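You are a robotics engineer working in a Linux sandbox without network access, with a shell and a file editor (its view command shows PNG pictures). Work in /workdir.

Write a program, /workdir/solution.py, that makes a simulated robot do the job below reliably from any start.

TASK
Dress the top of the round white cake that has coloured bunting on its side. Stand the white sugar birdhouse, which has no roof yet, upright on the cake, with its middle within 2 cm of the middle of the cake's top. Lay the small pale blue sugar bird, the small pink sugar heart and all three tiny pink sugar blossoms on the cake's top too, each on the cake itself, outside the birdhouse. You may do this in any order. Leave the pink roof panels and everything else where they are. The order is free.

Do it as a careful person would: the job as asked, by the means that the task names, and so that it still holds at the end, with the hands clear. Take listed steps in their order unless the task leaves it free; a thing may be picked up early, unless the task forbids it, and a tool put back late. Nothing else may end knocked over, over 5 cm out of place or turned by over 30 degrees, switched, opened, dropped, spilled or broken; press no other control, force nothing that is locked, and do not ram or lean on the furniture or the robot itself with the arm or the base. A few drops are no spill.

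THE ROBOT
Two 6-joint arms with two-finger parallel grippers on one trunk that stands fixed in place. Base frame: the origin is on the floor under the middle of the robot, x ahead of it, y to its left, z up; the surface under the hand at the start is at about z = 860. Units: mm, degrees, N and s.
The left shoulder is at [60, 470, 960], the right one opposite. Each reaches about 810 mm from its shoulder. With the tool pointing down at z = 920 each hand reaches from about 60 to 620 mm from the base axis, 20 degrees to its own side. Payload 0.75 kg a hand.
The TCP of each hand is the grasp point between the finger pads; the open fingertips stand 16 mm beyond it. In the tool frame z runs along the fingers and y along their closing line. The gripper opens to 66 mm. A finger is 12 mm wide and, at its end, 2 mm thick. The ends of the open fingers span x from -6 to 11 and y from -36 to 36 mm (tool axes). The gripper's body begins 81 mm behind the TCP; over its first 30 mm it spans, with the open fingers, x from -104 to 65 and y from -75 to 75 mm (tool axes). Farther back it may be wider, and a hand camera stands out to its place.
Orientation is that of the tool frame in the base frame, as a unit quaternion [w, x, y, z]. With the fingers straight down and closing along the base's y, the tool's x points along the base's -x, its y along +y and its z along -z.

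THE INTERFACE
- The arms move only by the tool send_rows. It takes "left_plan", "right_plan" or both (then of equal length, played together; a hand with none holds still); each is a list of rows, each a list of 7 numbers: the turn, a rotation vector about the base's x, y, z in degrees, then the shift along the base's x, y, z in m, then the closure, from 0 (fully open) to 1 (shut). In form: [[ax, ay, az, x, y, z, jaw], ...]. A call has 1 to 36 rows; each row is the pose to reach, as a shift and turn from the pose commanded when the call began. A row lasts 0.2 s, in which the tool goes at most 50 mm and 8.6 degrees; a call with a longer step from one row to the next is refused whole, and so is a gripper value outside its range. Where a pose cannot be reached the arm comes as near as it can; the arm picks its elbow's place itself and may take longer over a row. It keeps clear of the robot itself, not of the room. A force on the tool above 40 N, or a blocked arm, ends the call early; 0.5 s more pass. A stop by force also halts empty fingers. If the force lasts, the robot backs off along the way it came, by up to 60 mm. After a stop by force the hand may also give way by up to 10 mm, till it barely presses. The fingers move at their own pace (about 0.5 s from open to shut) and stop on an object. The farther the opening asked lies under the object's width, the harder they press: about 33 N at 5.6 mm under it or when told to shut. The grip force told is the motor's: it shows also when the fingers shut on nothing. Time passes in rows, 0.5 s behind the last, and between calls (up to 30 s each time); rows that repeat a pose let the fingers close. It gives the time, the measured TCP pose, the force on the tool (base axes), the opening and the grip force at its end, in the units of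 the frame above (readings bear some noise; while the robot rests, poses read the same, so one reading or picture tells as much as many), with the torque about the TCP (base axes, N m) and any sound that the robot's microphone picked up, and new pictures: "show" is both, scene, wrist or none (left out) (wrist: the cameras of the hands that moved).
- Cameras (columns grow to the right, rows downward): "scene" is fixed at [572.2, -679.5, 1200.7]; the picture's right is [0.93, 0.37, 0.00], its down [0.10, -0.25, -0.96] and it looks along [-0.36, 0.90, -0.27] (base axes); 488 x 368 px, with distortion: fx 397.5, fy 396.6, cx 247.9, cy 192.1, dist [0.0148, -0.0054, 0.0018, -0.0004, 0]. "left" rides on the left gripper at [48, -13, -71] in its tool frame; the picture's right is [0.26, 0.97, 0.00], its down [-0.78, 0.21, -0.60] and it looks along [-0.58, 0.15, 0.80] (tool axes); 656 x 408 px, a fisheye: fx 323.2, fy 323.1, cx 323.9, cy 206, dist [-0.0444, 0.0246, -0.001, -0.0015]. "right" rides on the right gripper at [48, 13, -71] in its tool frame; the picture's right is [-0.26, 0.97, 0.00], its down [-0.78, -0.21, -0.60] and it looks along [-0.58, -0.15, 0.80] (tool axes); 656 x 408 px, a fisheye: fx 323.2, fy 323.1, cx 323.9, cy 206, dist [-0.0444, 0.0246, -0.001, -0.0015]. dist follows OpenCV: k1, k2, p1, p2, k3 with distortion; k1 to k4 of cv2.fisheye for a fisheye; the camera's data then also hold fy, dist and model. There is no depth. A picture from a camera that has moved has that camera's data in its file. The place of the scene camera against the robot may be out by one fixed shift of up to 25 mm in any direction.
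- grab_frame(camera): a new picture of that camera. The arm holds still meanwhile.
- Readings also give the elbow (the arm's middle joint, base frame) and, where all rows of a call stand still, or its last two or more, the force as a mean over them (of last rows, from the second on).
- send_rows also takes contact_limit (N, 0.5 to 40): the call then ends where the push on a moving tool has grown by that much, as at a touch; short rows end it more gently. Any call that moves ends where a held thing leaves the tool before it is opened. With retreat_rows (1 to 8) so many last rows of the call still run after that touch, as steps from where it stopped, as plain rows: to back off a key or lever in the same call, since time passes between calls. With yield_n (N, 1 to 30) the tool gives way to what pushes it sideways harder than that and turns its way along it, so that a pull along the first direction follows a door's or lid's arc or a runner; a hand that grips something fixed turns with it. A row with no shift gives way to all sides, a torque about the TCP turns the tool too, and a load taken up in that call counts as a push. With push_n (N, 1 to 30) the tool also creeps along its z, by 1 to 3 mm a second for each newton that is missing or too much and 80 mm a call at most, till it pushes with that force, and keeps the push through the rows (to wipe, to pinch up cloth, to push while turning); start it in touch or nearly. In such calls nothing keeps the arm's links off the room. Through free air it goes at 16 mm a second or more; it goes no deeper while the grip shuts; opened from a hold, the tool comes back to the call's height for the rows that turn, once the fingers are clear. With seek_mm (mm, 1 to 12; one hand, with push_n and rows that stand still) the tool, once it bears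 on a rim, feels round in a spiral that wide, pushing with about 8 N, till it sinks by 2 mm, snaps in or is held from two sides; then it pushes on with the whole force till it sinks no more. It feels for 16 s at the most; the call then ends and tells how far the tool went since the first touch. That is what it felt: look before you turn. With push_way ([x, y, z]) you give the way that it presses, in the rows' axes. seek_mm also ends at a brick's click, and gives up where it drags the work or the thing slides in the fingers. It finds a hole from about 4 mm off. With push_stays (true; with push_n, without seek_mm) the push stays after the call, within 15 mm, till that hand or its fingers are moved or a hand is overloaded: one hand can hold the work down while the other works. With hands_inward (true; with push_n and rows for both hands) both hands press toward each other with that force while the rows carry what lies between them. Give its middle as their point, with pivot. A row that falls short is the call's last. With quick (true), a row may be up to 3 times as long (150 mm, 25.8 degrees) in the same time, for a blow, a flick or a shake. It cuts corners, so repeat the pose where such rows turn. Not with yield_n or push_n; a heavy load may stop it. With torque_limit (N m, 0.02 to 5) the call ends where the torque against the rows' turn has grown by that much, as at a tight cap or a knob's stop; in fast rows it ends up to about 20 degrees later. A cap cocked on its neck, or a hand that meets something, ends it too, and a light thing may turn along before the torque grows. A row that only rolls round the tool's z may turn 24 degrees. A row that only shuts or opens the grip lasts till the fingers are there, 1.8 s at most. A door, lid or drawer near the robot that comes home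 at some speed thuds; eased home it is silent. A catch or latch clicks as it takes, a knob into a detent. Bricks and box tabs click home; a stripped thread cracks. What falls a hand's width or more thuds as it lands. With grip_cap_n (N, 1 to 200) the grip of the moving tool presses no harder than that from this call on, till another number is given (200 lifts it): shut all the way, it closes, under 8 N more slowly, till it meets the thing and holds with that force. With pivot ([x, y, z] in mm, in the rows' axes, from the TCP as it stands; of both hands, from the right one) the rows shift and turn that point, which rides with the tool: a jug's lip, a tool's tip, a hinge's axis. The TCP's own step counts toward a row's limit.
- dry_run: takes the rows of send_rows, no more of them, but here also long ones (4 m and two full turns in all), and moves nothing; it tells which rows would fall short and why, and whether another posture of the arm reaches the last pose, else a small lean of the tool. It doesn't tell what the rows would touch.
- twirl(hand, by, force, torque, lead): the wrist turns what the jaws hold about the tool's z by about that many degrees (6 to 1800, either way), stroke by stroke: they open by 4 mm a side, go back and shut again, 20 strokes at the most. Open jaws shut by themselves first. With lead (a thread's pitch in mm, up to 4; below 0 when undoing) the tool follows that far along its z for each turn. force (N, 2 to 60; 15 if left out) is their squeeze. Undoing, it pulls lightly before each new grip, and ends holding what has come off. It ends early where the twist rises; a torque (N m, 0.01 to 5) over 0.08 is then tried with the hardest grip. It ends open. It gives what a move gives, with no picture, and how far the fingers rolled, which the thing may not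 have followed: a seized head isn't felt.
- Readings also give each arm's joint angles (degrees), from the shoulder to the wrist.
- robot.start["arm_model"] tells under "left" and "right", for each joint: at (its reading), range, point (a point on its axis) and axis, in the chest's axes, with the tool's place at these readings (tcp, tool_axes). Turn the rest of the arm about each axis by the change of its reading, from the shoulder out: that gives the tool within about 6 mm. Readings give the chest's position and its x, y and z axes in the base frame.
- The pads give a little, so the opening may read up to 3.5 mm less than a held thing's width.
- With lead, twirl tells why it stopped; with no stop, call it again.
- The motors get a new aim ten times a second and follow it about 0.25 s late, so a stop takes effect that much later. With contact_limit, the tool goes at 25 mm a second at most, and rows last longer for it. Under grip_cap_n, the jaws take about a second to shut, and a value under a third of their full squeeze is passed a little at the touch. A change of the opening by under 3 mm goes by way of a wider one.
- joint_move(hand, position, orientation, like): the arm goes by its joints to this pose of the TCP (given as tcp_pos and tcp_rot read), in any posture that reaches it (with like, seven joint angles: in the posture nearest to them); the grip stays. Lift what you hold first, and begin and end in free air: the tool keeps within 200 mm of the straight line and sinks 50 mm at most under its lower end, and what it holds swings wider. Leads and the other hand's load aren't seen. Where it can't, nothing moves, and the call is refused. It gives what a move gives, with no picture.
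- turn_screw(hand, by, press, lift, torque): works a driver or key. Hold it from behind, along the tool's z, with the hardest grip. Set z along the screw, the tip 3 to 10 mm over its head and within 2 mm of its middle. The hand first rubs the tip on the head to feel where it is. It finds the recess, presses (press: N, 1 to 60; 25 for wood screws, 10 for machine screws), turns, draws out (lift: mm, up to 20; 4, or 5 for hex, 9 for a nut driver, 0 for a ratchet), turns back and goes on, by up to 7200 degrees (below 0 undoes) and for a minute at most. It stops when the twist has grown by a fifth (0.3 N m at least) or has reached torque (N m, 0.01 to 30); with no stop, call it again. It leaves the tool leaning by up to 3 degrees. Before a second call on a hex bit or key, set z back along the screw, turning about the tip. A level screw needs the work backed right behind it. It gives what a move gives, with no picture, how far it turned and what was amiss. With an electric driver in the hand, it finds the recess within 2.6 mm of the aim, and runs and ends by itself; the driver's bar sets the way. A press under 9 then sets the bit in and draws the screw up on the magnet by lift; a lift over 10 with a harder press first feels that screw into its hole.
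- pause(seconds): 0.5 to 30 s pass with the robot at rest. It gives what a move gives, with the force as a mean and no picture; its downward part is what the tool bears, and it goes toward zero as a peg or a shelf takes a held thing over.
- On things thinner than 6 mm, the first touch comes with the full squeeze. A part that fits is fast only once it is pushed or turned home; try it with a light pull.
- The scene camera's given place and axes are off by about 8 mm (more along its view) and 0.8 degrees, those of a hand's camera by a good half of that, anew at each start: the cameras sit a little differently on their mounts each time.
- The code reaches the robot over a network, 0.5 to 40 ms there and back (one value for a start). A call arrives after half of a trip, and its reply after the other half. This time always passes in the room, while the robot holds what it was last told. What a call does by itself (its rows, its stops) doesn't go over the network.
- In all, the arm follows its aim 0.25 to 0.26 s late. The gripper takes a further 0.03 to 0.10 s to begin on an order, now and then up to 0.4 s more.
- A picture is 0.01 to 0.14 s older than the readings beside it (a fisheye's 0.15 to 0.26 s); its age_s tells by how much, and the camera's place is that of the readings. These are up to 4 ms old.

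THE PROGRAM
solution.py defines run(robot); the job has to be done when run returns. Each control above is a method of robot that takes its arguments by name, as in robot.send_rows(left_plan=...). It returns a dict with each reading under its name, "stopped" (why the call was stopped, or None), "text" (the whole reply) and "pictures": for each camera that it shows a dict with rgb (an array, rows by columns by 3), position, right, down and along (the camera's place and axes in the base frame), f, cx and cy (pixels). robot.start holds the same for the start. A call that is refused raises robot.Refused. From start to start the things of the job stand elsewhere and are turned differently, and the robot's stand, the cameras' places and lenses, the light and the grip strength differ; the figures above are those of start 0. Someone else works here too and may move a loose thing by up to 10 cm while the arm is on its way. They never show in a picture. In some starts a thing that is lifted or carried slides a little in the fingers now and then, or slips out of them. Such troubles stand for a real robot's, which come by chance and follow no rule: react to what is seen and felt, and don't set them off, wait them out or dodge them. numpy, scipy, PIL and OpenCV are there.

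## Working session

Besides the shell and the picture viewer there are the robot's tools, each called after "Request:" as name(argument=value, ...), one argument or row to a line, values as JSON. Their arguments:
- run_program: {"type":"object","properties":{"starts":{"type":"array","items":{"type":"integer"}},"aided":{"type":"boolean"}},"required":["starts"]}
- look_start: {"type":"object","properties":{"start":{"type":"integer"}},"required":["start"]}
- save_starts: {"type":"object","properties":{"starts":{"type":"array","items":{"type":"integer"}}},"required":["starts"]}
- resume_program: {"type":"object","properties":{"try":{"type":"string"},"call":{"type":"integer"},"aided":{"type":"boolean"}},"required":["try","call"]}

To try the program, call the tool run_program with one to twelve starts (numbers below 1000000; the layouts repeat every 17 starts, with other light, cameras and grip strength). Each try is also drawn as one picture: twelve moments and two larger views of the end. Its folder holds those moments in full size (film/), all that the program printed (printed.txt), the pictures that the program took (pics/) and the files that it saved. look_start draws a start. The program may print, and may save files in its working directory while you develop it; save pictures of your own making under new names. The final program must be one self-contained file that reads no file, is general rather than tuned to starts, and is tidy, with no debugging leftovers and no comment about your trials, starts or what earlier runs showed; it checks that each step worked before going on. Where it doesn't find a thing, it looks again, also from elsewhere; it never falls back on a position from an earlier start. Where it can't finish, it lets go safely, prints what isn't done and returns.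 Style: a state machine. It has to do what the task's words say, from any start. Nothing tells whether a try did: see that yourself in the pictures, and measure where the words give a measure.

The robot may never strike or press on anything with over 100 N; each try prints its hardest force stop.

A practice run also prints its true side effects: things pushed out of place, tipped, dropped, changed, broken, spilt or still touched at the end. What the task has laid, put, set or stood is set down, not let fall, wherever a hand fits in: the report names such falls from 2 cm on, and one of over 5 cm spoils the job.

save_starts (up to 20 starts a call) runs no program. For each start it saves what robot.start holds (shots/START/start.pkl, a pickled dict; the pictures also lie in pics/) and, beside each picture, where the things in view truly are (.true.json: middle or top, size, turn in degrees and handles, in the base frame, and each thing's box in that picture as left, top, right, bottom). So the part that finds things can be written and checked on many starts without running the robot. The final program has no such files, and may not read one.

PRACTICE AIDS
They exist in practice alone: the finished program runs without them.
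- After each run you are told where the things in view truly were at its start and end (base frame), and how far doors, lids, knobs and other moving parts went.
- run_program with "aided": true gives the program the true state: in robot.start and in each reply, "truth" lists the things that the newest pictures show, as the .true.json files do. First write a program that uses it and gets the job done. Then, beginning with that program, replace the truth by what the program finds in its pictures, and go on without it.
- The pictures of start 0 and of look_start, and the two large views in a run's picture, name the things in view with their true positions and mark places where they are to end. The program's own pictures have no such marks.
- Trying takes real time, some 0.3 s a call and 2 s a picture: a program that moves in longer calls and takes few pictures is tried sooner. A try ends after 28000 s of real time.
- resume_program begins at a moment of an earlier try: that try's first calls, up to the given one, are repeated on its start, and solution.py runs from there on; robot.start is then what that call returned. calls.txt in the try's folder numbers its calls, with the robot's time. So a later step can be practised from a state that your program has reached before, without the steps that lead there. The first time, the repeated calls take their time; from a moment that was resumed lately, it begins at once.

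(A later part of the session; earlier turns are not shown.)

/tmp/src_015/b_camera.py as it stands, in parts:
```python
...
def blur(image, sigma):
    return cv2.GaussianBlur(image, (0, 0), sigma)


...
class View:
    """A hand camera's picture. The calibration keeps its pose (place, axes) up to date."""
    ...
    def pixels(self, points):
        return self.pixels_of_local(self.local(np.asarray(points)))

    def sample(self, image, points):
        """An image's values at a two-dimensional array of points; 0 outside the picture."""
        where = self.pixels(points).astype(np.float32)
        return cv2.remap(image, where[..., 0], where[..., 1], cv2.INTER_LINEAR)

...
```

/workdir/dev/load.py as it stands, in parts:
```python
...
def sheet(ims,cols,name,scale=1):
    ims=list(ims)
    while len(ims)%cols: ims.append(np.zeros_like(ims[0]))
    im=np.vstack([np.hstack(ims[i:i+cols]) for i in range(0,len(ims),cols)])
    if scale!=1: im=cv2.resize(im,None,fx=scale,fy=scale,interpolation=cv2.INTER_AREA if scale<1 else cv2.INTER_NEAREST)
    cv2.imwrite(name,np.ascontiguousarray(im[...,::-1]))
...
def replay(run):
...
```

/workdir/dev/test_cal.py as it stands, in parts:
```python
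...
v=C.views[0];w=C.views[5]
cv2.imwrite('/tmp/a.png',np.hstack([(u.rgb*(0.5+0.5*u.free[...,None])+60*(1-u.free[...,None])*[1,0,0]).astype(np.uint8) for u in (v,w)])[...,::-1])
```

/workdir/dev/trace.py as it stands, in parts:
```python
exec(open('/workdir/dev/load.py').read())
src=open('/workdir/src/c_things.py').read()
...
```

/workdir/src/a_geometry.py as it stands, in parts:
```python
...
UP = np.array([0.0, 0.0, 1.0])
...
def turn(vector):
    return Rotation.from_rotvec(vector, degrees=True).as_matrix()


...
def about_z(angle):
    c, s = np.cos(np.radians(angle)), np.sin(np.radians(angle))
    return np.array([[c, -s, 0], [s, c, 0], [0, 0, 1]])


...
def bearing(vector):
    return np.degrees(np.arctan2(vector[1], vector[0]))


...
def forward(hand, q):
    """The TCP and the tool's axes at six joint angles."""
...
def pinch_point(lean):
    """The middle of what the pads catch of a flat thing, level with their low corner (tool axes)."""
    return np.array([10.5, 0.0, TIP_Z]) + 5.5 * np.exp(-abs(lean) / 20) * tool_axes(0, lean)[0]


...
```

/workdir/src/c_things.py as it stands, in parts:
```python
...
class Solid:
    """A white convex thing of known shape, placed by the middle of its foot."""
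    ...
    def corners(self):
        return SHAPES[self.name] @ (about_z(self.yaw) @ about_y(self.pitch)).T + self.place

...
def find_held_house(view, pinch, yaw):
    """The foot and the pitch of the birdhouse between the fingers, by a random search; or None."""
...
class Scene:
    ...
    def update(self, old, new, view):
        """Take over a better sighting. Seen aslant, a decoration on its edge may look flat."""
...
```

Request:
run_program(
  starts=[18,7,25,5,2,3,9,15,13,24,27,35],
)

```text
start 18: the program ran to its end; ended at 404 s after 165 calls; force stops 0; side effects: none; picture: runs/016_start18/film.png
truly, at the start (base frame, mm): sugar bird middle [363.0, 326.0, 862.0], turned 58.0 degrees; display cake top top [340.0, 50.0, 960.0], turned -90.0 degrees; sugar blossom middle [235.0, -180.0, 862.0], turned 166.0 degrees; sugar blossom middle [296.0, -180.0, 862.0], turned -172.0 degrees; sugar blossom middle [409.0, 167.0, 862.0], turned 37.0 degrees; sugar heart middle [332.0, 160.0, 861.0], turned 104.0 degrees; sugar birdhouse middle [387.0, -236.0, 905.0], turned 0.0 degrees; display cake middle [340.0, 50.0, 910.0], turned -90.0 degrees; sugar roof panel middle [642.0, -103.0, 877.0], turned -84.0 degrees
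truly, at the end (base frame, mm): sugar bird middle [293.0, 56.0, 962.0], turned -77.0 degrees; display cake top top [340.0, 50.0, 960.0], turned -90.0 degrees; sugar blossom middle [317.0, 9.0, 962.0], turned 168.0 degrees; sugar blossom middle [393.0, 52.0, 962.0], turned -156.0 degrees; sugar blossom middle [314.0, 91.0, 962.0], turned 42.0 degrees; sugar heart middle [379.0, 21.0, 961.0], turned 119.0 degrees; sugar birdhouse middle [338.0, 45.0, 1005.0], turned 59.0 degrees
truly, parts that move: plunger button slides from 0 (shut) to 5 (open) mm: -0 at the start, -0 to -0 on the way, -0 at the end; turntable plate turns from 0 (shut) to 360 (open) degrees: -0 at the start, -0 to -0 on the way, -0 at the end
The cake is dressed.

start 7: the program ran to its end; ended at 463 s after 182 calls; force stops 0; side effects: none; picture: runs/016_start7/film.png
truly, at the start (base frame, mm): sugar bird middle [423.0, 130.0, 862.0], turned -25.0 degrees; display cake top top [340.0, 0.0, 960.0], turned -90.0 degrees; sugar blossom middle [243.0, -71.0, 862.0], turned -93.0 degrees; sugar blossom middle [480.0, 241.0, 862.0], turned -19.0 degrees; sugar heart middle [259.0, 153.0, 861.0], turned -173.0 degrees; sugar birdhouse middle [459.0, -151.0, 905.0], turned 0.0 degrees; display cake middle [340.0, 0.0, 910.0], turned -90.0 degrees; sugar perch middle [602.0, 245.0, 880.0], turned -90.0 degrees; drying pad middle [635.0, 195.0, 869.0], turned -94.0 degrees; sugar disc middle [660.0, 197.0, 876.0], turned -90.0 degrees
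truly, at the end (base frame, mm): sugar bird middle [294.0, 6.0, 962.0], turned -77.0 degrees; display cake top top [341.0, 0.0, 960.0], turned -90.0 degrees; sugar blossom middle [366.0, -43.0, 962.0], turned -104.0 degrees; sugar blossom middle [318.0, -42.0, 962.0], turned -119.0 degrees; sugar heart middle [320.0, 41.0, 961.0], turned 111.0 degrees; sugar birdhouse middle [341.0, 1.0, 1005.0], turned 57.0 degrees
truly, parts that move: plunger button slides from 0 (shut) to 5 (open) mm: -0 at the start, -0 to -0 on the way, -0 at the end; turntable plate turns from 0 (shut) to 360 (open) degrees: -0 at the start, -0 to -0 on the way, -0 at the end
The cake is dressed.

start 25: the program ran to its end; ended at 435 s after 168 calls; force stops 0; side effects: none; picture: runs/016_start25/film.png
truly, at the start (base frame, mm): sugar bird middle [468.0, 149.0, 862.0], turned 22.0 degrees; display cake top top [340.0, 0.0, 960.0], turned -90.0 degrees; sugar blossom middle [329.0, 150.0, 862.0], turned 31.0 degrees; sugar heart middle [299.0, 281.0, 861.0], turned -85.0 degrees; sugar birdhouse middle [441.0, -259.0, 905.0], turned 0.0 degrees; display cake middle [340.0, 0.0, 910.0], turned -90.0 degrees; sugar perch middle [602.0, 245.0, 880.0], turned -90.0 degrees
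truly, at the end (base frame, mm): sugar bird middle [304.0, 29.0, 962.0], turned -76.0 degrees; display cake top top [339.0, 0.0, 960.0], turned -90.0 degrees; sugar blossom middle [291.0, -10.0, 962.0], turned -141.0 degrees; sugar blossom middle [316.0, -43.0, 962.0], turned 167.0 degrees; sugar heart middle [385.0, 3.0, 961.0], turned -79.0 degrees; sugar birdhouse middle [341.0, 0.0, 1005.0], turned 65.0 degrees
truly, parts that move: plunger button slides from 0 (shut) to 5 (open) mm: -0 at the start, -0 to -0 on the way, -0 at the end; turntable plate turns from 0 (shut) to 360 (open) degrees: -0 at the start, -0 to -0 on the way, -0 at the end
The cake is dressed.

start 5: the program ran to its end; ended at 398 s after 158 calls; force stops 0; side effects: none; picture: runs/016_start5/film.png
truly, at the start (base frame, mm): sugar bird middle [441.0, 184.0, 862.0], turned 24.0 degrees; display cake top top [340.0, 0.0, 960.0], turned -90.0 degrees; sugar blossom middle [372.0, -265.0, 862.0], turned -46.0 degrees; sugar blossom middle [364.0, -200.0, 862.0], turned -43.0 degrees; sugar heart middle [384.0, 134.0, 861.0], turned -142.0 degrees; sugar birdhouse middle [401.0, -160.0, 905.0], turned 0.0 degrees; display cake middle [340.0, 0.0, 910.0], turned -90.0 degrees
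truly, at the end (base frame, mm): sugar bird middle [306.0, 29.0, 962.0], turned -76.0 degrees; display cake top top [341.0, -1.0, 960.0], turned -90.0 degrees; sugar blossom middle [368.0, 48.0, 962.0], turned -11.0 degrees; sugar blossom middle [320.0, -41.0, 962.0], turned -48.0 degrees; sugar blossom middle [368.0, -36.0, 962.0], turned 157.0 degrees; sugar heart middle [390.0, -2.0, 961.0], turned -86.0 degrees; sugar birdhouse middle [341.0, -1.0, 1005.0], turned 60.0 degrees
truly, parts that move: plunger button slides from 0 (shut) to 5 (open) mm: -0 at the start, -0 to -0 on the way, -0 at the end; turntable plate turns from 0 (shut) to 360 (open) degrees: -0 at the start, -0 to -0 on the way, -0 at the end
The cake is dressed.

start 2: the program ran to its end; ended at 904 s after 253 calls; force stops 0; side effects: blossom is still touched; picture: runs/016_start2/film.png
truly, at the start (base frame, mm): sugar bird middle [492.0, 254.0, 862.0], turned 4.0 degrees; display cake top top [340.0, 0.0, 960.0], turned -90.0 degrees; sugar blossom middle [428.0, -231.0, 862.0], turned -125.0 degrees; sugar blossom middle [255.0, -219.0, 862.0], turned 166.0 degrees; sugar blossom middle [345.0, 295.0, 862.0], turned 173.0 degrees; sugar heart middle [258.0, 172.0, 861.0], turned 99.0 degrees; sugar birdhouse middle [477.0, -70.0, 905.0], turned 0.0 degrees; display cake middle [340.0, 0.0, 910.0], turned -90.0 degrees; sugar perch middle [602.0, 245.0, 880.0], turned -90.0 degrees
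truly, at the end (base frame, mm): sugar bird middle [307.0, 26.0, 962.0], turned -77.0 degrees; display cake top top [340.0, 0.0, 960.0], turned -90.0 degrees; sugar heart middle [353.0, 43.0, 961.0], turned 98.0 degrees; sugar birdhouse middle [343.0, 4.0, 1005.0], turned 65.0 degrees
truly, parts that move: plunger button slides from 0 (shut) to 5 (open) mm: -0 at the start, -0 to -0 on the way, -0 at the end; turntable plate turns from 0 (shut) to 360 (open) degrees: -0 at the start, -0 to -0 on the way, -0 at the end; kitchen scale tare button slides from 0 (shut) to 2 (open) mm: -0 at the start, -0 to -0 on the way, -0 at the end
Not done, or not seen done: blossom

start 3: the program ran to its end; ended at 476 s after 189 calls; force stops 0; side effects: none; picture: runs/016_start3/film.png
truly, at the start (base frame, mm): sugar bird middle [465.0, 319.0, 862.0], turned 65.0 degrees; display cake top top [340.0, 50.0, 960.0], turned -90.0 degrees; sugar blossom middle [386.0, -229.0, 862.0], turned 106.0 degrees; sugar blossom middle [462.0, -161.0, 862.0], turned -64.0 degrees; sugar blossom middle [457.0, 284.0, 862.0], turned 14.0 degrees; sugar heart middle [346.0, 281.0, 861.0], turned -48.0 degrees; sugar birdhouse middle [374.0, -83.0, 905.0], turned 0.0 degrees; display cake middle [340.0, 50.0, 910.0], turned -90.0 degrees; drying pad middle [635.0, 245.0, 869.0], turned -94.0 degrees; sugar roof panel middle [642.0, -103.0, 877.0], turned -84.0 degrees
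truly, at the end (base frame, mm): sugar bird middle [304.0, 74.0, 962.0], turned -59.0 degrees; display cake top top [341.0, 50.0, 960.0], turned -90.0 degrees; sugar blossom middle [294.0, 42.0, 962.0], turned 155.0 degrees; sugar blossom middle [317.0, 8.0, 962.0], turned 25.0 degrees; sugar blossom middle [372.0, 15.0, 962.0], turned -4.0 degrees; sugar heart middle [391.0, 50.0, 961.0], turned -62.0 degrees; sugar birdhouse middle [337.0, 46.0, 1005.0], turned -110.0 degrees
truly, parts that move: plunger button slides from 0 (shut) to 5 (open) mm: -0 at the start, -0 to -0 on the way, -0 at the end; turntable plate turns from 0 (shut) to 360 (open) degrees: -0 at the start, -0 to -0 on the way, -0 at the end
The cake is dressed.

start 9: the program ran to its end; ended at 516 s after 189 calls; force stops 0; side effects: none; picture: runs/016_start9/film.png
truly, at the start (base frame, mm): sugar bird middle [438.0, 194.0, 862.0], turned 88.0 degrees; display cake top top [390.0, 0.0, 960.0], turned -90.0 degrees; sugar blossom middle [402.0, -278.0, 862.0], turned -72.0 degrees; sugar blossom middle [505.0, 139.0, 862.0], turned -20.0 degrees; sugar heart middle [376.0, 179.0, 861.0], turned -33.0 degrees; sugar birdhouse middle [547.0, -99.0, 905.0], turned 0.0 degrees; display cake middle [390.0, 0.0, 910.0], turned -90.0 degrees
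truly, at the end (base frame, mm): sugar bird middle [355.0, 41.0, 962.0], turned 62.0 degrees; display cake top top [389.0, 0.0, 960.0], turned -90.0 degrees; sugar blossom middle [441.0, -16.0, 962.0], turned -49.0 degrees; sugar blossom middle [340.0, 3.0, 962.0], turned -48.0 degrees; sugar heart middle [412.0, 44.0, 961.0], turned -82.0 degrees; sugar birdhouse middle [388.0, 4.0, 1005.0], turned 50.0 degrees
truly, parts that move: turntable plate turns from 0 (shut) to 360 (open) degrees: -0 at the start, -0 to -0 on the way, -0 at the end
The cake is dressed.

start 15: the program ran to its end; ended at 457 s after 184 calls; force stops 0; side effects: none; picture: runs/016_start15/film.png
truly, at the start (base frame, mm): sugar bird middle [371.0, 112.0, 862.0], turned 34.0 degrees; display cake top top [340.0, 0.0, 960.0], turned -90.0 degrees; sugar blossom middle [339.0, -292.0, 862.0], turned -123.0 degrees; sugar blossom middle [400.0, -252.0, 862.0], turned -149.0 degrees; sugar blossom middle [477.0, 128.0, 862.0], turned -152.0 degrees; sugar heart middle [403.0, 150.0, 861.0], turned 62.0 degrees; sugar birdhouse middle [451.0, -305.0, 905.0], turned 0.0 degrees; display cake middle [340.0, 0.0, 910.0], turned -90.0 degrees
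truly, at the end (base frame, mm): sugar bird middle [381.0, 6.0, 962.0], turned 143.0 degrees; display cake top top [340.0, 0.0, 960.0], turned -90.0 degrees; sugar blossom middle [308.0, 38.0, 962.0], turned -83.0 degrees; sugar blossom middle [379.0, -24.0, 962.0], turned -69.0 degrees; sugar blossom middle [363.0, 46.0, 962.0], turned -132.0 degrees; sugar heart middle [292.0, 9.0, 961.0], turned 51.0 degrees; sugar birdhouse middle [339.0, 3.0, 1005.0], turned 90.0 degrees
truly, parts that move: plunger button slides from 0 (shut) to 5 (open) mm: -0 at the start, -0 to -0 on the way, -0 at the end; turntable plate turns from 0 (shut) to 360 (open) degrees: -0 at the start, -0 to -0 on the way, -0 at the end
The cake is dressed.

start 13: the program ran to its end; ended at 638 s after 196 calls; force stops 0; side effects: blossom was dropped, not set down; sugar blossom was let fall 11 cm into its place; picture: runs/016_start13/film.png
truly, at the start (base frame, mm): sugar bird middle [510.0, 203.0, 862.0], turned 162.0 degrees; display cake top top [340.0, 0.0, 960.0], turned -90.0 degrees; sugar blossom middle [471.0, -271.0, 862.0], turned -32.0 degrees; sugar blossom middle [428.0, 307.0, 862.0], turned -81.0 degrees; sugar heart middle [434.0, 107.0, 861.0], turned -122.0 degrees; sugar birdhouse middle [481.0, -163.0, 905.0], turned 0.0 degrees; display cake middle [340.0, 0.0, 910.0], turned -90.0 degrees; sugar roof panel middle [642.0, -153.0, 877.0], turned -84.0 degrees
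truly, at the end (base frame, mm): sugar bird middle [293.0, 22.0, 962.0], turned 125.0 degrees; display cake top top [340.0, 0.0, 960.0], turned -90.0 degrees; sugar blossom middle [313.0, -27.0, 962.0], turned -118.0 degrees; sugar blossom middle [313.0, -41.0, 962.0], turned -52.0 degrees; sugar birdhouse middle [340.0, -1.0, 1005.0], turned 55.0 degrees
truly, parts that move: plunger button slides from 0 (shut) to 5 (open) mm: -0 at the start, -0 to -0 on the way, -0 at the end; turntable plate turns from 0 (shut) to 360 (open) degrees: -0 at the start, -0 to -0 on the way, -0 at the end; kitchen scale tare button slides from 0 (shut) to 2 (open) mm: -0 at the start, -0 to -0 on the way, -0 at the end
Not done, or not seen done: blossom

start 24: the program ran to its end; ended at 406 s after 161 calls; force stops 0; side effects: none; picture: runs/016_start24/film.png
truly, at the start (base frame, mm): sugar bird middle [423.0, 130.0, 862.0], turned -25.0 degrees; display cake top top [340.0, 0.0, 960.0], turned -90.0 degrees; sugar blossom middle [243.0, -71.0, 862.0], turned -93.0 degrees; sugar blossom middle [480.0, 241.0, 862.0], turned -19.0 degrees; sugar heart middle [259.0, 153.0, 861.0], turned -173.0 degrees; sugar birdhouse middle [459.0, -151.0, 905.0], turned 0.0 degrees; display cake middle [340.0, 0.0, 910.0], turned -90.0 degrees; sugar perch middle [602.0, 245.0, 880.0], turned -90.0 degrees; drying pad middle [635.0, 195.0, 869.0], turned -94.0 degrees; sugar disc middle [660.0, 197.0, 876.0], turned -90.0 degrees; sugar roof panel middle [642.0, -153.0, 877.0], turned -84.0 degrees
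truly, at the end (base frame, mm): sugar bird middle [299.0, 14.0, 962.0], turned -76.0 degrees; display cake top top [340.0, 0.0, 960.0], turned -90.0 degrees; sugar blossom middle [367.0, -41.0, 962.0], turned -105.0 degrees; sugar blossom middle [318.0, -42.0, 962.0], turned -119.0 degrees; sugar blossom middle [393.0, -5.0, 962.0], turned -23.0 degrees; sugar heart middle [368.0, 41.0, 961.0], turned 164.0 degrees; sugar birdhouse middle [338.0, 0.0, 1005.0], turned 61.0 degrees
truly, parts that move: plunger button slides from 0 (shut) to 5 (open) mm: -0 at the start, -0 to -0 on the way, -0 at the end; turntable plate turns from 0 (shut) to 360 (open) degrees: -0 at the start, -0 to -0 on the way, -0 at the end
The cake is dressed.

start 27: the program ran to its end; ended at 480 s after 187 calls; force stops 0; side effects: none; picture: runs/016_start27/film.png
truly, at the start (base frame, mm): sugar bird middle [455.0, 281.0, 862.0], turned -100.0 degrees; display cake top top [340.0, 0.0, 960.0], turned -90.0 degrees; sugar blossom middle [281.0, -134.0, 862.0], turned -126.0 degrees; sugar blossom middle [413.0, -279.0, 862.0], turned -19.0 degrees; sugar blossom middle [401.0, 311.0, 862.0], turned -22.0 degrees; sugar heart middle [456.0, 87.0, 861.0], turned -51.0 degrees; sugar birdhouse middle [355.0, -233.0, 905.0], turned 0.0 degrees; display cake middle [340.0, 0.0, 910.0], turned -90.0 degrees
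truly, at the end (base frame, mm): sugar bird middle [293.0, 21.0, 962.0], turned 126.0 degrees; display cake top top [341.0, -1.0, 960.0], turned -91.0 degrees; sugar blossom middle [374.0, -16.0, 962.0], turned -89.0 degrees; sugar blossom middle [317.0, -43.0, 962.0], turned -65.0 degrees; sugar blossom middle [367.0, 41.0, 962.0], turned -22.0 degrees; sugar heart middle [377.0, -36.0, 961.0], turned 157.0 degrees; sugar birdhouse middle [341.0, 2.0, 1005.0], turned 65.0 degrees
truly, parts that move: plunger button slides from 0 (shut) to 5 (open) mm: -0 at the start, -0 to -0 on the way, -0 at the end; turntable plate turns from 0 (shut) to 360 (open) degrees: -0 at the start, -0 to -0 on the way, -0 at the end; kitchen scale tare button slides from 0 (shut) to 2 (open) mm: -0 at the start, -0 to -0 on the way, -0 at the end
The cake is dressed.

start 35: the program ran to its end; ended at 434 s after 168 calls; force stops 0; side effects: none; picture: runs/016_start35/film.png
truly, at the start (base frame, mm): sugar bird middle [363.0, 326.0, 862.0], turned 58.0 degrees; display cake top top [340.0, 50.0, 960.0], turned -90.0 degrees; sugar blossom middle [235.0, -180.0, 862.0], turned 166.0 degrees; sugar blossom middle [296.0, -180.0, 862.0], turned -172.0 degrees; sugar heart middle [332.0, 160.0, 861.0], turned 104.0 degrees; sugar birdhouse middle [387.0, -236.0, 905.0], turned 0.0 degrees; display cake middle [340.0, 50.0, 910.0], turned -90.0 degrees; sugar roof panel middle [642.0, -103.0, 877.0], turned -84.0 degrees
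truly, at the end (base frame, mm): sugar bird middle [293.0, 56.0, 962.0], turned -76.0 degrees; display cake top top [338.0, 51.0, 960.0], turned -89.0 degrees; sugar blossom middle [312.0, 13.0, 962.0], turned -97.0 degrees; sugar blossom middle [316.0, 94.0, 962.0], turned 42.0 degrees; sugar heart middle [385.0, 28.0, 961.0], turned 118.0 degrees; sugar birdhouse middle [331.0, 40.0, 1005.0], turned 59.0 degrees
truly, parts that move: plunger button slides from 0 (shut) to 5 (open) mm: -0 at the start, -0 to -0 on the way, -0 at the end; turntable plate turns from 0 (shut) to 360 (open) degrees: -0 at the start, -0 to -0 on the way, -0 at the end
The cake is dressed.
```

```bash
cd /workdir && for s in 2 13; do echo == $s; grep -n -E '^[a-z_]+: |width|^(nudge|recover)|hard to|   lay' runs/016_start$s/log.txt | cut -c1-160; done; for s in 18 7 25 5 3 9 15 24 27 35; do echo == $s; grep -n -E '^[a-z_]+: |^(nudge|search)|hard to' runs/016_start$s/log.txt | cut -c1-160; grep -E 'in hand' runs/016_start$s/log.txt | uniq | tail -3| cut -c1-110; done
```

```text
== 2
40:   width 17.3 19.5 [ 0.2  -0.19  0.78]
45:   lay [306.12  29.6  960.  ] [ 306.12   29.6   960.   -120.      0.  ] 17.3
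62:align: the heart isn't under the hand
63:recover heart [262. 175. 882. -70.  21.]
84:   width 13.0 12.4 [1.77 0.54 0.68]
87:carry: stopped in row 18 (left hand): the held thing left the tool; the commanded pose is now the measured one
88:recover heart [355.  43. 964. -60.  21.]
109:   width 9.4 10.7 [ 0.18 -0.96  0.5 ]
114:   lay [395.04   2.71 960.  ] [395.04   2.71 960.   -60.    15.  ] 9.4
141:   width 0.2 10.1 [-0.77  0.6   0.56]
142:take: the fingers missed the blossom
143:recover blossom [ 261. -221.  860.   50.    8.]
164:   width 9.4 10.2 [-2.01  2.88  0.08]
169:   lay [372.28 -42.13 960.  ] [372.28 -42.13 960.    40.     8.  ] 9.3
344:   width 45.3 45.0 [ 0.4  -1.56 -1.21]
351:   lay [346.29   3.41 960.  ] [ 347.52    0.47 1012.38   65.     19.15] 45.3
== 13
40:   width 17.4 18.4 [0.4  1.19 1.64]
45:   lay [295.74  19.88 960.  ] [ 295.74   19.88  960.   -100.      0.  ] 17.4
71:   width 12.8 13.3 [ 0.77 -0.08  0.63]
76:   lay [388.95 -12.88 960.  ] [388.95 -12.88 960.   -60.    21.  ] 12.7
103:   width 9.6 10.2 [1.2  1.68 1.1 ]
108:   lay [365.67 -42.9  960.  ] [365.67 -42.9  960.   -60.    21.  ] 9.6
134:   width 9.6 10.2 [-0.29  0.76  0.3 ]
139:   lay [315.11 -45.34 960.  ] [315.11 -45.34 960.    40.     0.  ] 9.6
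163:   width 45.3 45.0 [ 0.21 -1.55 -2.85]
170:   lay [340.35  -3.49 960.  ] [340.15  -3.94 978.35  55.     8.91] 45.3
201:   width 9.4 10.1 [0.32 1.78 0.06]
203:carry: stopped in row 35 (right hand): the held thing left the tool; the commanded pose is now the measured one
204:recover blossom [ 307.  -33. 1055.   -5.   21.]
== 18
   house in hand [ -0.02   0.01 -22.  ] [ 392.36 -236.76  872.92] 0 21.0
   house in hand [  4.16   4.84 -22.1 ] [ 340.9    31.89 1032.58] -7 13.859288519934108
   house in hand [  1.24   2.14 -22.07] [345.02  47.87 962.48] -4 15.158717646438799
== 7
104:take: the fingers missed the blossom
116:align: the blossom isn't under the hand
   house in hand [ -0.29  -0.08 -22.  ] [ 454.01 -154.41  871.09] 1 8.0
   house in hand [  0.34   0.47 -19.17] [ 323.39  -24.26 1038.42] 1 9.153998565733799
   house in hand [  2.39   1.37 -20.52] [341.87  -1.59 960.09] -1 8.63840113671708
== 25
62:align: the heart isn't under the hand
   house in hand [ -0.19  -0.15 -22.  ] [ 436.54 -262.2   869.94] 0 8.0
   house in hand [  0.69   2.5  -20.64] [ 328.22  -23.57 1036.25] -5 2.8669925137466086
   house in hand [  1.79   1.31 -20.45] [342.04  -0.97 962.17] -2 6.315843660060958
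== 5
   house in hand [ -0.22  -0.03 -22.  ] [ 394.25 -162.56  870.47] 1 8.0
   house in hand [ -0.6    0.54 -21.24] [ 321.37  -23.6  1033.93] 0 7.865816133342187
   house in hand [  0.44   0.82 -18.89] [340.2   -0.65 960.92] -2 6.099420476852401
== 3
135:take: the fingers missed the blossom
233:lower: the birdhouse has slid in the fingers
   house in hand [ -0.35   0.35 -19.19] [339.66  38.16 962.29] 1 18.47524665811094
   house in hand [  3.85   8.93 -16.93] [ 344.49   45.44 1039.  ] -12 11.04871725114425
   house in hand [  1.49  -0.31 -20.8 ] [346.21  47.68 958.67] -1 15.38221488845
== 9
73:take: the heart has left the fingers
172:search blossom [ 388.  -78. 1020.   60.    0.]
177:search blossom [ 404.  -99. 1060.  105.    8.]
182:search blossom [ 463. -116. 1010.   90.    8.]
187:search blossom [ 402.   99. 1060. -105.    8.]
192:search blossom [ 340.  -75. 1060.   55.    8.]
197:search blossom [ 400. -120. 1020.    0.    0.]
202:search blossom [ 463.  116. 1010.  -90.    8.]
207:search blossom [ 340.   73. 1060.  -55.    8.]
   house in hand [ -0.26  -0.19 -22.  ] [546.3  -99.16 867.36] 1 26.0
   house in hand [ -0.57  -1.37 -21.14] [ 384.12   -0.96 1037.57] -1 24.56844783113186
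   house in hand [  0.47   0.15 -20.83] [388.12   3.99 961.75] -3 22.49835751950988
== 15
63:align: the blossom isn't under the hand
141:nudge bird [350. 109. 882. -90.  15.]
   house in hand [ -0.07   0.05 -22.  ] [ 453.07 -305.72  874.7 ] 0 15.0
   house in hand [ -0.14   1.02 -21.67] [ 335.43   -6.07 1034.87] -1 14.102288201733348
   house in hand [ -0.08   0.6  -21.61] [341.82   2.5  958.71] -1 13.372857284954641
== 24
   house in hand [ -0.12  -0.13 -22.  ] [ 454.09 -156.26  870.03] 0 8.0
   house in hand [  0.55   1.92 -22.46] [ 322.48  -22.79 1034.33] -6 2.062066616790843
   house in hand [  0.04   0.66 -21.21] [337.51  -1.3  960.28] -2 5.593746226688022
== 27
68:carry: stopped in row 9 (left hand): the held thing left the tool; the commanded pose is now the measured one
156:carry: stopped in row 22 (right hand): the held thing left the tool; the commanded pose is now the measured one
201:nudge heart [388. -19. 982. -20.  26.]
212:search heart [ 354.  -22. 1020.  -20.   26.]
   house in hand [ -0.06  -0.02 -22.  ] [ 356.18 -238.46  873.6 ] 0 15.0
   house in hand [ -0.24   1.17 -20.63] [ 343.43   -3.07 1034.92] -3 11.269425498174648
   house in hand [  0.68   0.47 -19.38] [344.74  -2.82 961.78] -2 9.199518802293404
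== 35
221:The birdhouse is hard to see where it was set down.
224:search birdhouse [ 355.  -65. 1068.  111.    8.]
229:search birdhouse [ 302.  -28. 1068.   61.    8.]
234:search birdhouse [ 330.   90. 1068.   40.    0.]
239:search birdhouse [ 355.  -65. 1068.  111.    8.]
244:search birdhouse [ 243.   -3. 1068.   11.    8.]
   house in hand [  0.09  -0.08 -22.  ] [ 393.18 -237.78  875.56] 0 21.0
   house in hand [ 10.08   7.21 -16.44] [ 344.8    36.03 1038.64] -11 9.872941722067482
   house in hand [  0.94  -1.8  -23.26] [341.21  41.97 964.85] 2 17.489773879316623
```

```bash
cd /workdir && cat > /tmp/h6.py <<'E'
exec(open('/workdir/dev/load.py').read())
D=[]
for run in sys.argv[2:]:
    L,V,C=replay(run)
    for j,v in enumerate(V):
        if 44.5<v.opening<46.5:
            tcp,A=forward(v.hand,v.joints+C.offsets[v.hand])
            D.append((run,j,{k:x for k,x in v.__dict__.items() if k!='rays'},tcp,A))
pickle.dump(D,open(sys.argv[1],'wb'))
E
export OMP_NUM_THREADS=1
(python /tmp/h6.py /tmp/held2.pkl 016_start{18,7,25,5,2,3} & python /tmp/h6.py /tmp/held3.pkl 016_start{9,15,13,24,27,35}; wait)
cat > /tmp/h12.py <<'E'
exec(open('/workdir/dev/load.py').read())
DBG=lambda *a:S.append(a[-1][0])
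ims=[]
for run,j,vd,tcp,A in sum((pickle.load(open(f'/tmp/held{k}.pkl','rb')) for k in (2,3)),[]):
    if run[9:] not in ('18','3','35','24'): continue
    v=View.__new__(View);v.__dict__.update(vd);S=[]
    lean=np.degrees(np.arccos(-A[2,2]));yaw=bearing(A[:,1])-90
    p=tcp+A@pinch_point(lean);t=time.time()
    r=find_held_house(v,p,yaw)
    print(run,j,round(lean),r and (((r[0]-p)@about_z(yaw)).round(1),round(r[1])),'%.2f t %.1f'%(S[0],time.time()-t))
    h=Solid('birdhouse',r[0],yaw);h.pitch=r[1];C=h.corners();im=v.rgb.copy()
    for a,b in [(k,(k+1)%5) for k in range(5)]+[(5+k,5+(k+1)%5) for k in range(5)]+[(k,k+5) for k in (0,1,2,4)]:
        px=v.pixels(C[a]+np.linspace(0,1,20)[:,None]*(C[b]-C[a]))
        cv2.polylines(im,[np.int32(px)],False,(255,0,0),1)
    cv2.putText(im,run[9:]+' %d'%j,(65,395),0,1.,(255,0,0),2);ims.append(im[:,60:500])
sheet(ims,4,'/tmp/a.png',0.85)
E
python /tmp/h12.py
```

```text
016_start18 32 21 (array([  6.5,  -1.2, -22.3]), -7) 0.71 t 1.6
016_start18 33 19 (array([  2.4,  -0.2, -22.2]), -4) 0.79 t 1.7
016_start3 35 25 (array([ -0.2,  -0.1, -21.1]), -1) 0.62 t 1.7
016_start3 36 17 (array([ -2.4,   1.6, -20. ]), 3) 0.70 t 1.6
016_start3 37 23 (array([ 12.2,  -0.3, -16.5]), -14) 0.63 t 1.7
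016_start3 38 17 (array([  0.2,  -1.9, -21. ]), -1) 0.84 t 1.6
016_start24 28 8 (array([  2. ,   0.4, -22.7]), -6) 0.68 t 1.4
016_start24 29 7 (array([  0.9,   0.4, -21.3]), -2) 0.77 t 1.5
016_start35 32 21 (array([ 11.3,  -3.3, -16.5]), -11) 0.62 t 1.4
016_start35 33 15 (array([  0. ,  -2.1, -23.2]), 2) 0.74 t 1.5
```

View /tmp/a.png

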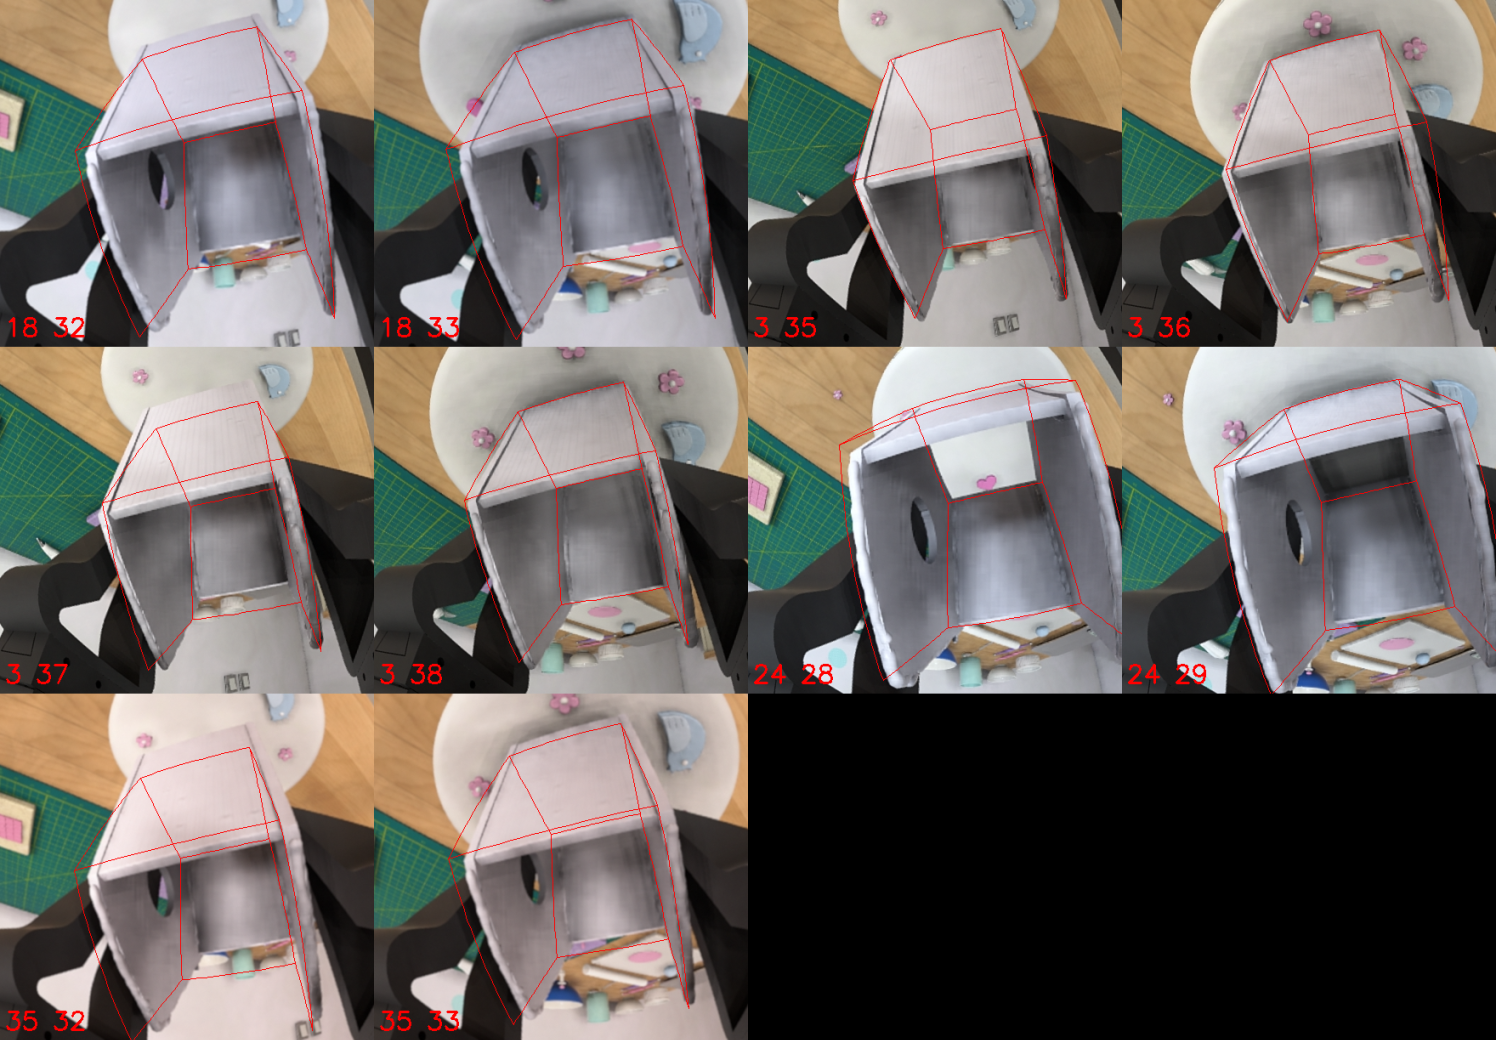

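```bash
cd /workdir && cat > /tmp/h13.py <<'E'
exec(open('/workdir/dev/load.py').read())
D=[]
for run,j,vd,tcp,A in sum((pickle.load(open(f'/tmp/held{k}.pkl','rb')) for k in ('',2,3)),[]):
    if run in ('012_start18','012_start7','015_start18','009_start10') or (run,j) in (('016_start3',37),('016_start3',36),('016_start3',38),('016_start35',33)): continue
    v=View.__new__(View);v.__dict__.update(vd)
    lean=np.degrees(np.arccos(-A[2,2]));yaw=bearing(A[:,1])-90
    p=tcp+A@pinch_point(lean)
    h=22 if run[:3]!='009' and run[9:]!='2' else 67 if run[:3]=='009' else 58
    if run=='009_start3':h=73
    v.im=np.log(blur(np.float32(v.rgb.min(-1)),1.5)+20)
    D.append([v,p,yaw,np.array([0,0,60-h,0,0,0.]),np.array([0,0,60-h,0,0,0.])])
print(len(D))
names='ex ez az yo yi nx nz fx fz fex fez ffx nfx'.split()
m=dict(ex=31,ez=59,az=91,yo=22.5,yi=19.5,nx=28.5,nz=59,fx=31,fz=59,fex=31.5,fez=59,ffx=21,nfx=23)
def edges(m):
    g=type('M',(),m)
    return ([((-g.ex, y, g.ez), (0, y, g.az), (0, way, 0), True) for y, way in ((-g.yo, -1), (-g.yi, 1), (g.yi, -1), (g.yo, 1))]
      + [((g.fex, 21 * y, g.fez), (0, 21 * y, g.az), (0.5, 0.7 * y, 0.5), False) for y in (-1, 1)]
      + [((x, -19, z), (x, 19, z), (1, 0, 0.5 * (not sure)), sure) for x, z, sure in ((-g.nx, g.nz, True), (g.fx, g.fz, False), (g.ffx, 0, False), (-g.nfx, 0, False))])
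def sc(m,d,poses,per=False):
    v,pinch,yaw=d[:3];E=edges(m)
    starts, ends, ways, sure = (np.repeat(part, 10, 0) for part in zip(*E))
    on = starts + np.tile(np.linspace(0.06, 0.94, 10), len(E))[:, None] * (ends - starts)
    probes = np.float32(np.vstack([on - .8 * ways, on + .8 * ways]) - 60 * UP)
    axes, middles = about_z(yaw) @ turn(poses[:, 3:]), pinch + poses[:, :3] @ about_z(yaw).T
    points = probes @ np.float32(axes).transpose(0, 2, 1) + np.float32(middles)[:, None]
    a,b=np.split(v.sample(v.im,points),2,1);st=(a-b)*(np.minimum(a,b)>2)
    s=np.clip(np.where(sure,st,abs(st))/0.3,-.5,1)
    if per: return s.reshape(-1,10).mean(1)
    return s.mean(1)-(poses-d[4])**2@[0.001,0.004,0.001,0.002,0.004,0.002]
rng=np.random.default_rng(0)
for it in range(5):
    for d in D:
        for sp in (1.5,.8,.4):
            P=np.vstack([d[3],d[3]+rng.normal(size=(700,6))*sp]);d[3]=P[sc(m,d,P).argmax()]
    for n in names:
        vals=m[n]+np.arange(-3,3.1,.5)
        S=[np.mean([sc({**m,n:x},d,d[3][None])[0] for d in D]) for x in vals]
        m[n]=float(vals[np.argmax(S)])
    print(m,max(S),np.mean([d[3]-d[4] for d in D],0))
print(np.mean([sc(m,d,d[3][None],True) for d in D],0))
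E
python /tmp/h13.py
```

```text
45
{'ex': 31.0, 'ez': 59.0, 'az': 91.0, 'yo': 22.5, 'yi': 19.5, 'nx': 28.5, 'nz': 59.0, 'fx': 31.5, 'fz': 59.0, 'fex': 34.5, 'fez': 62.0, 'ffx': 21.0, 'nfx': 23.0} 0.5973450683073034 [-1.03  0.44  1.57 -0.44 -0.7   0.26]
{'ex': 31.0, 'ez': 59.0, 'az': 91.0, 'yo': 22.5, 'yi': 19.5, 'nx': 28.5, 'nz': 59.0, 'fx': 32.0, 'fz': 59.0, 'fex': 34.5, 'fez': 62.0, 'ffx': 21.0, 'nfx': 23.0} 0.6291262117307757 [-1.33  0.53  1.46 -0.49 -0.95  0.38]
{'ex': 31.0, 'ez': 59.0, 'az': 91.0, 'yo': 22.5, 'yi': 19.5, 'nx': 28.5, 'nz': 59.0, 'fx': 32.0, 'fz': 59.0, 'fex': 34.5, 'fez': 62.0, 'ffx': 21.0, 'nfx': 23.0} 0.635337229060002 [-1.4   0.56  1.39 -0.51 -0.97  0.56]
{'ex': 31.0, 'ez': 59.0, 'az': 91.0, 'yo': 22.5, 'yi': 19.5, 'nx': 28.5, 'nz': 59.0, 'fx': 32.0, 'fz': 59.0, 'fex': 34.5, 'fez': 62.0, 'ffx': 21.0, 'nfx': 23.0} 0.6369090126196759 [-1.42  0.57  1.41 -0.54 -0.96  0.56]
{'ex': 31.0, 'ez': 59.0, 'az': 91.0, 'yo': 22.5, 'yi': 19.5, 'nx': 28.5, 'nz': 59.0, 'fx': 32.0, 'fz': 59.0, 'fex': 34.5, 'fez': 62.0, 'ffx': 21.0, 'nfx': 23.0} 0.6374585423842525 [-1.42  0.57  1.41 -0.53 -0.95  0.58]
[0.9  0.85 0.58 0.82 0.39 0.43 0.73 0.82 0.71 0.37]
```

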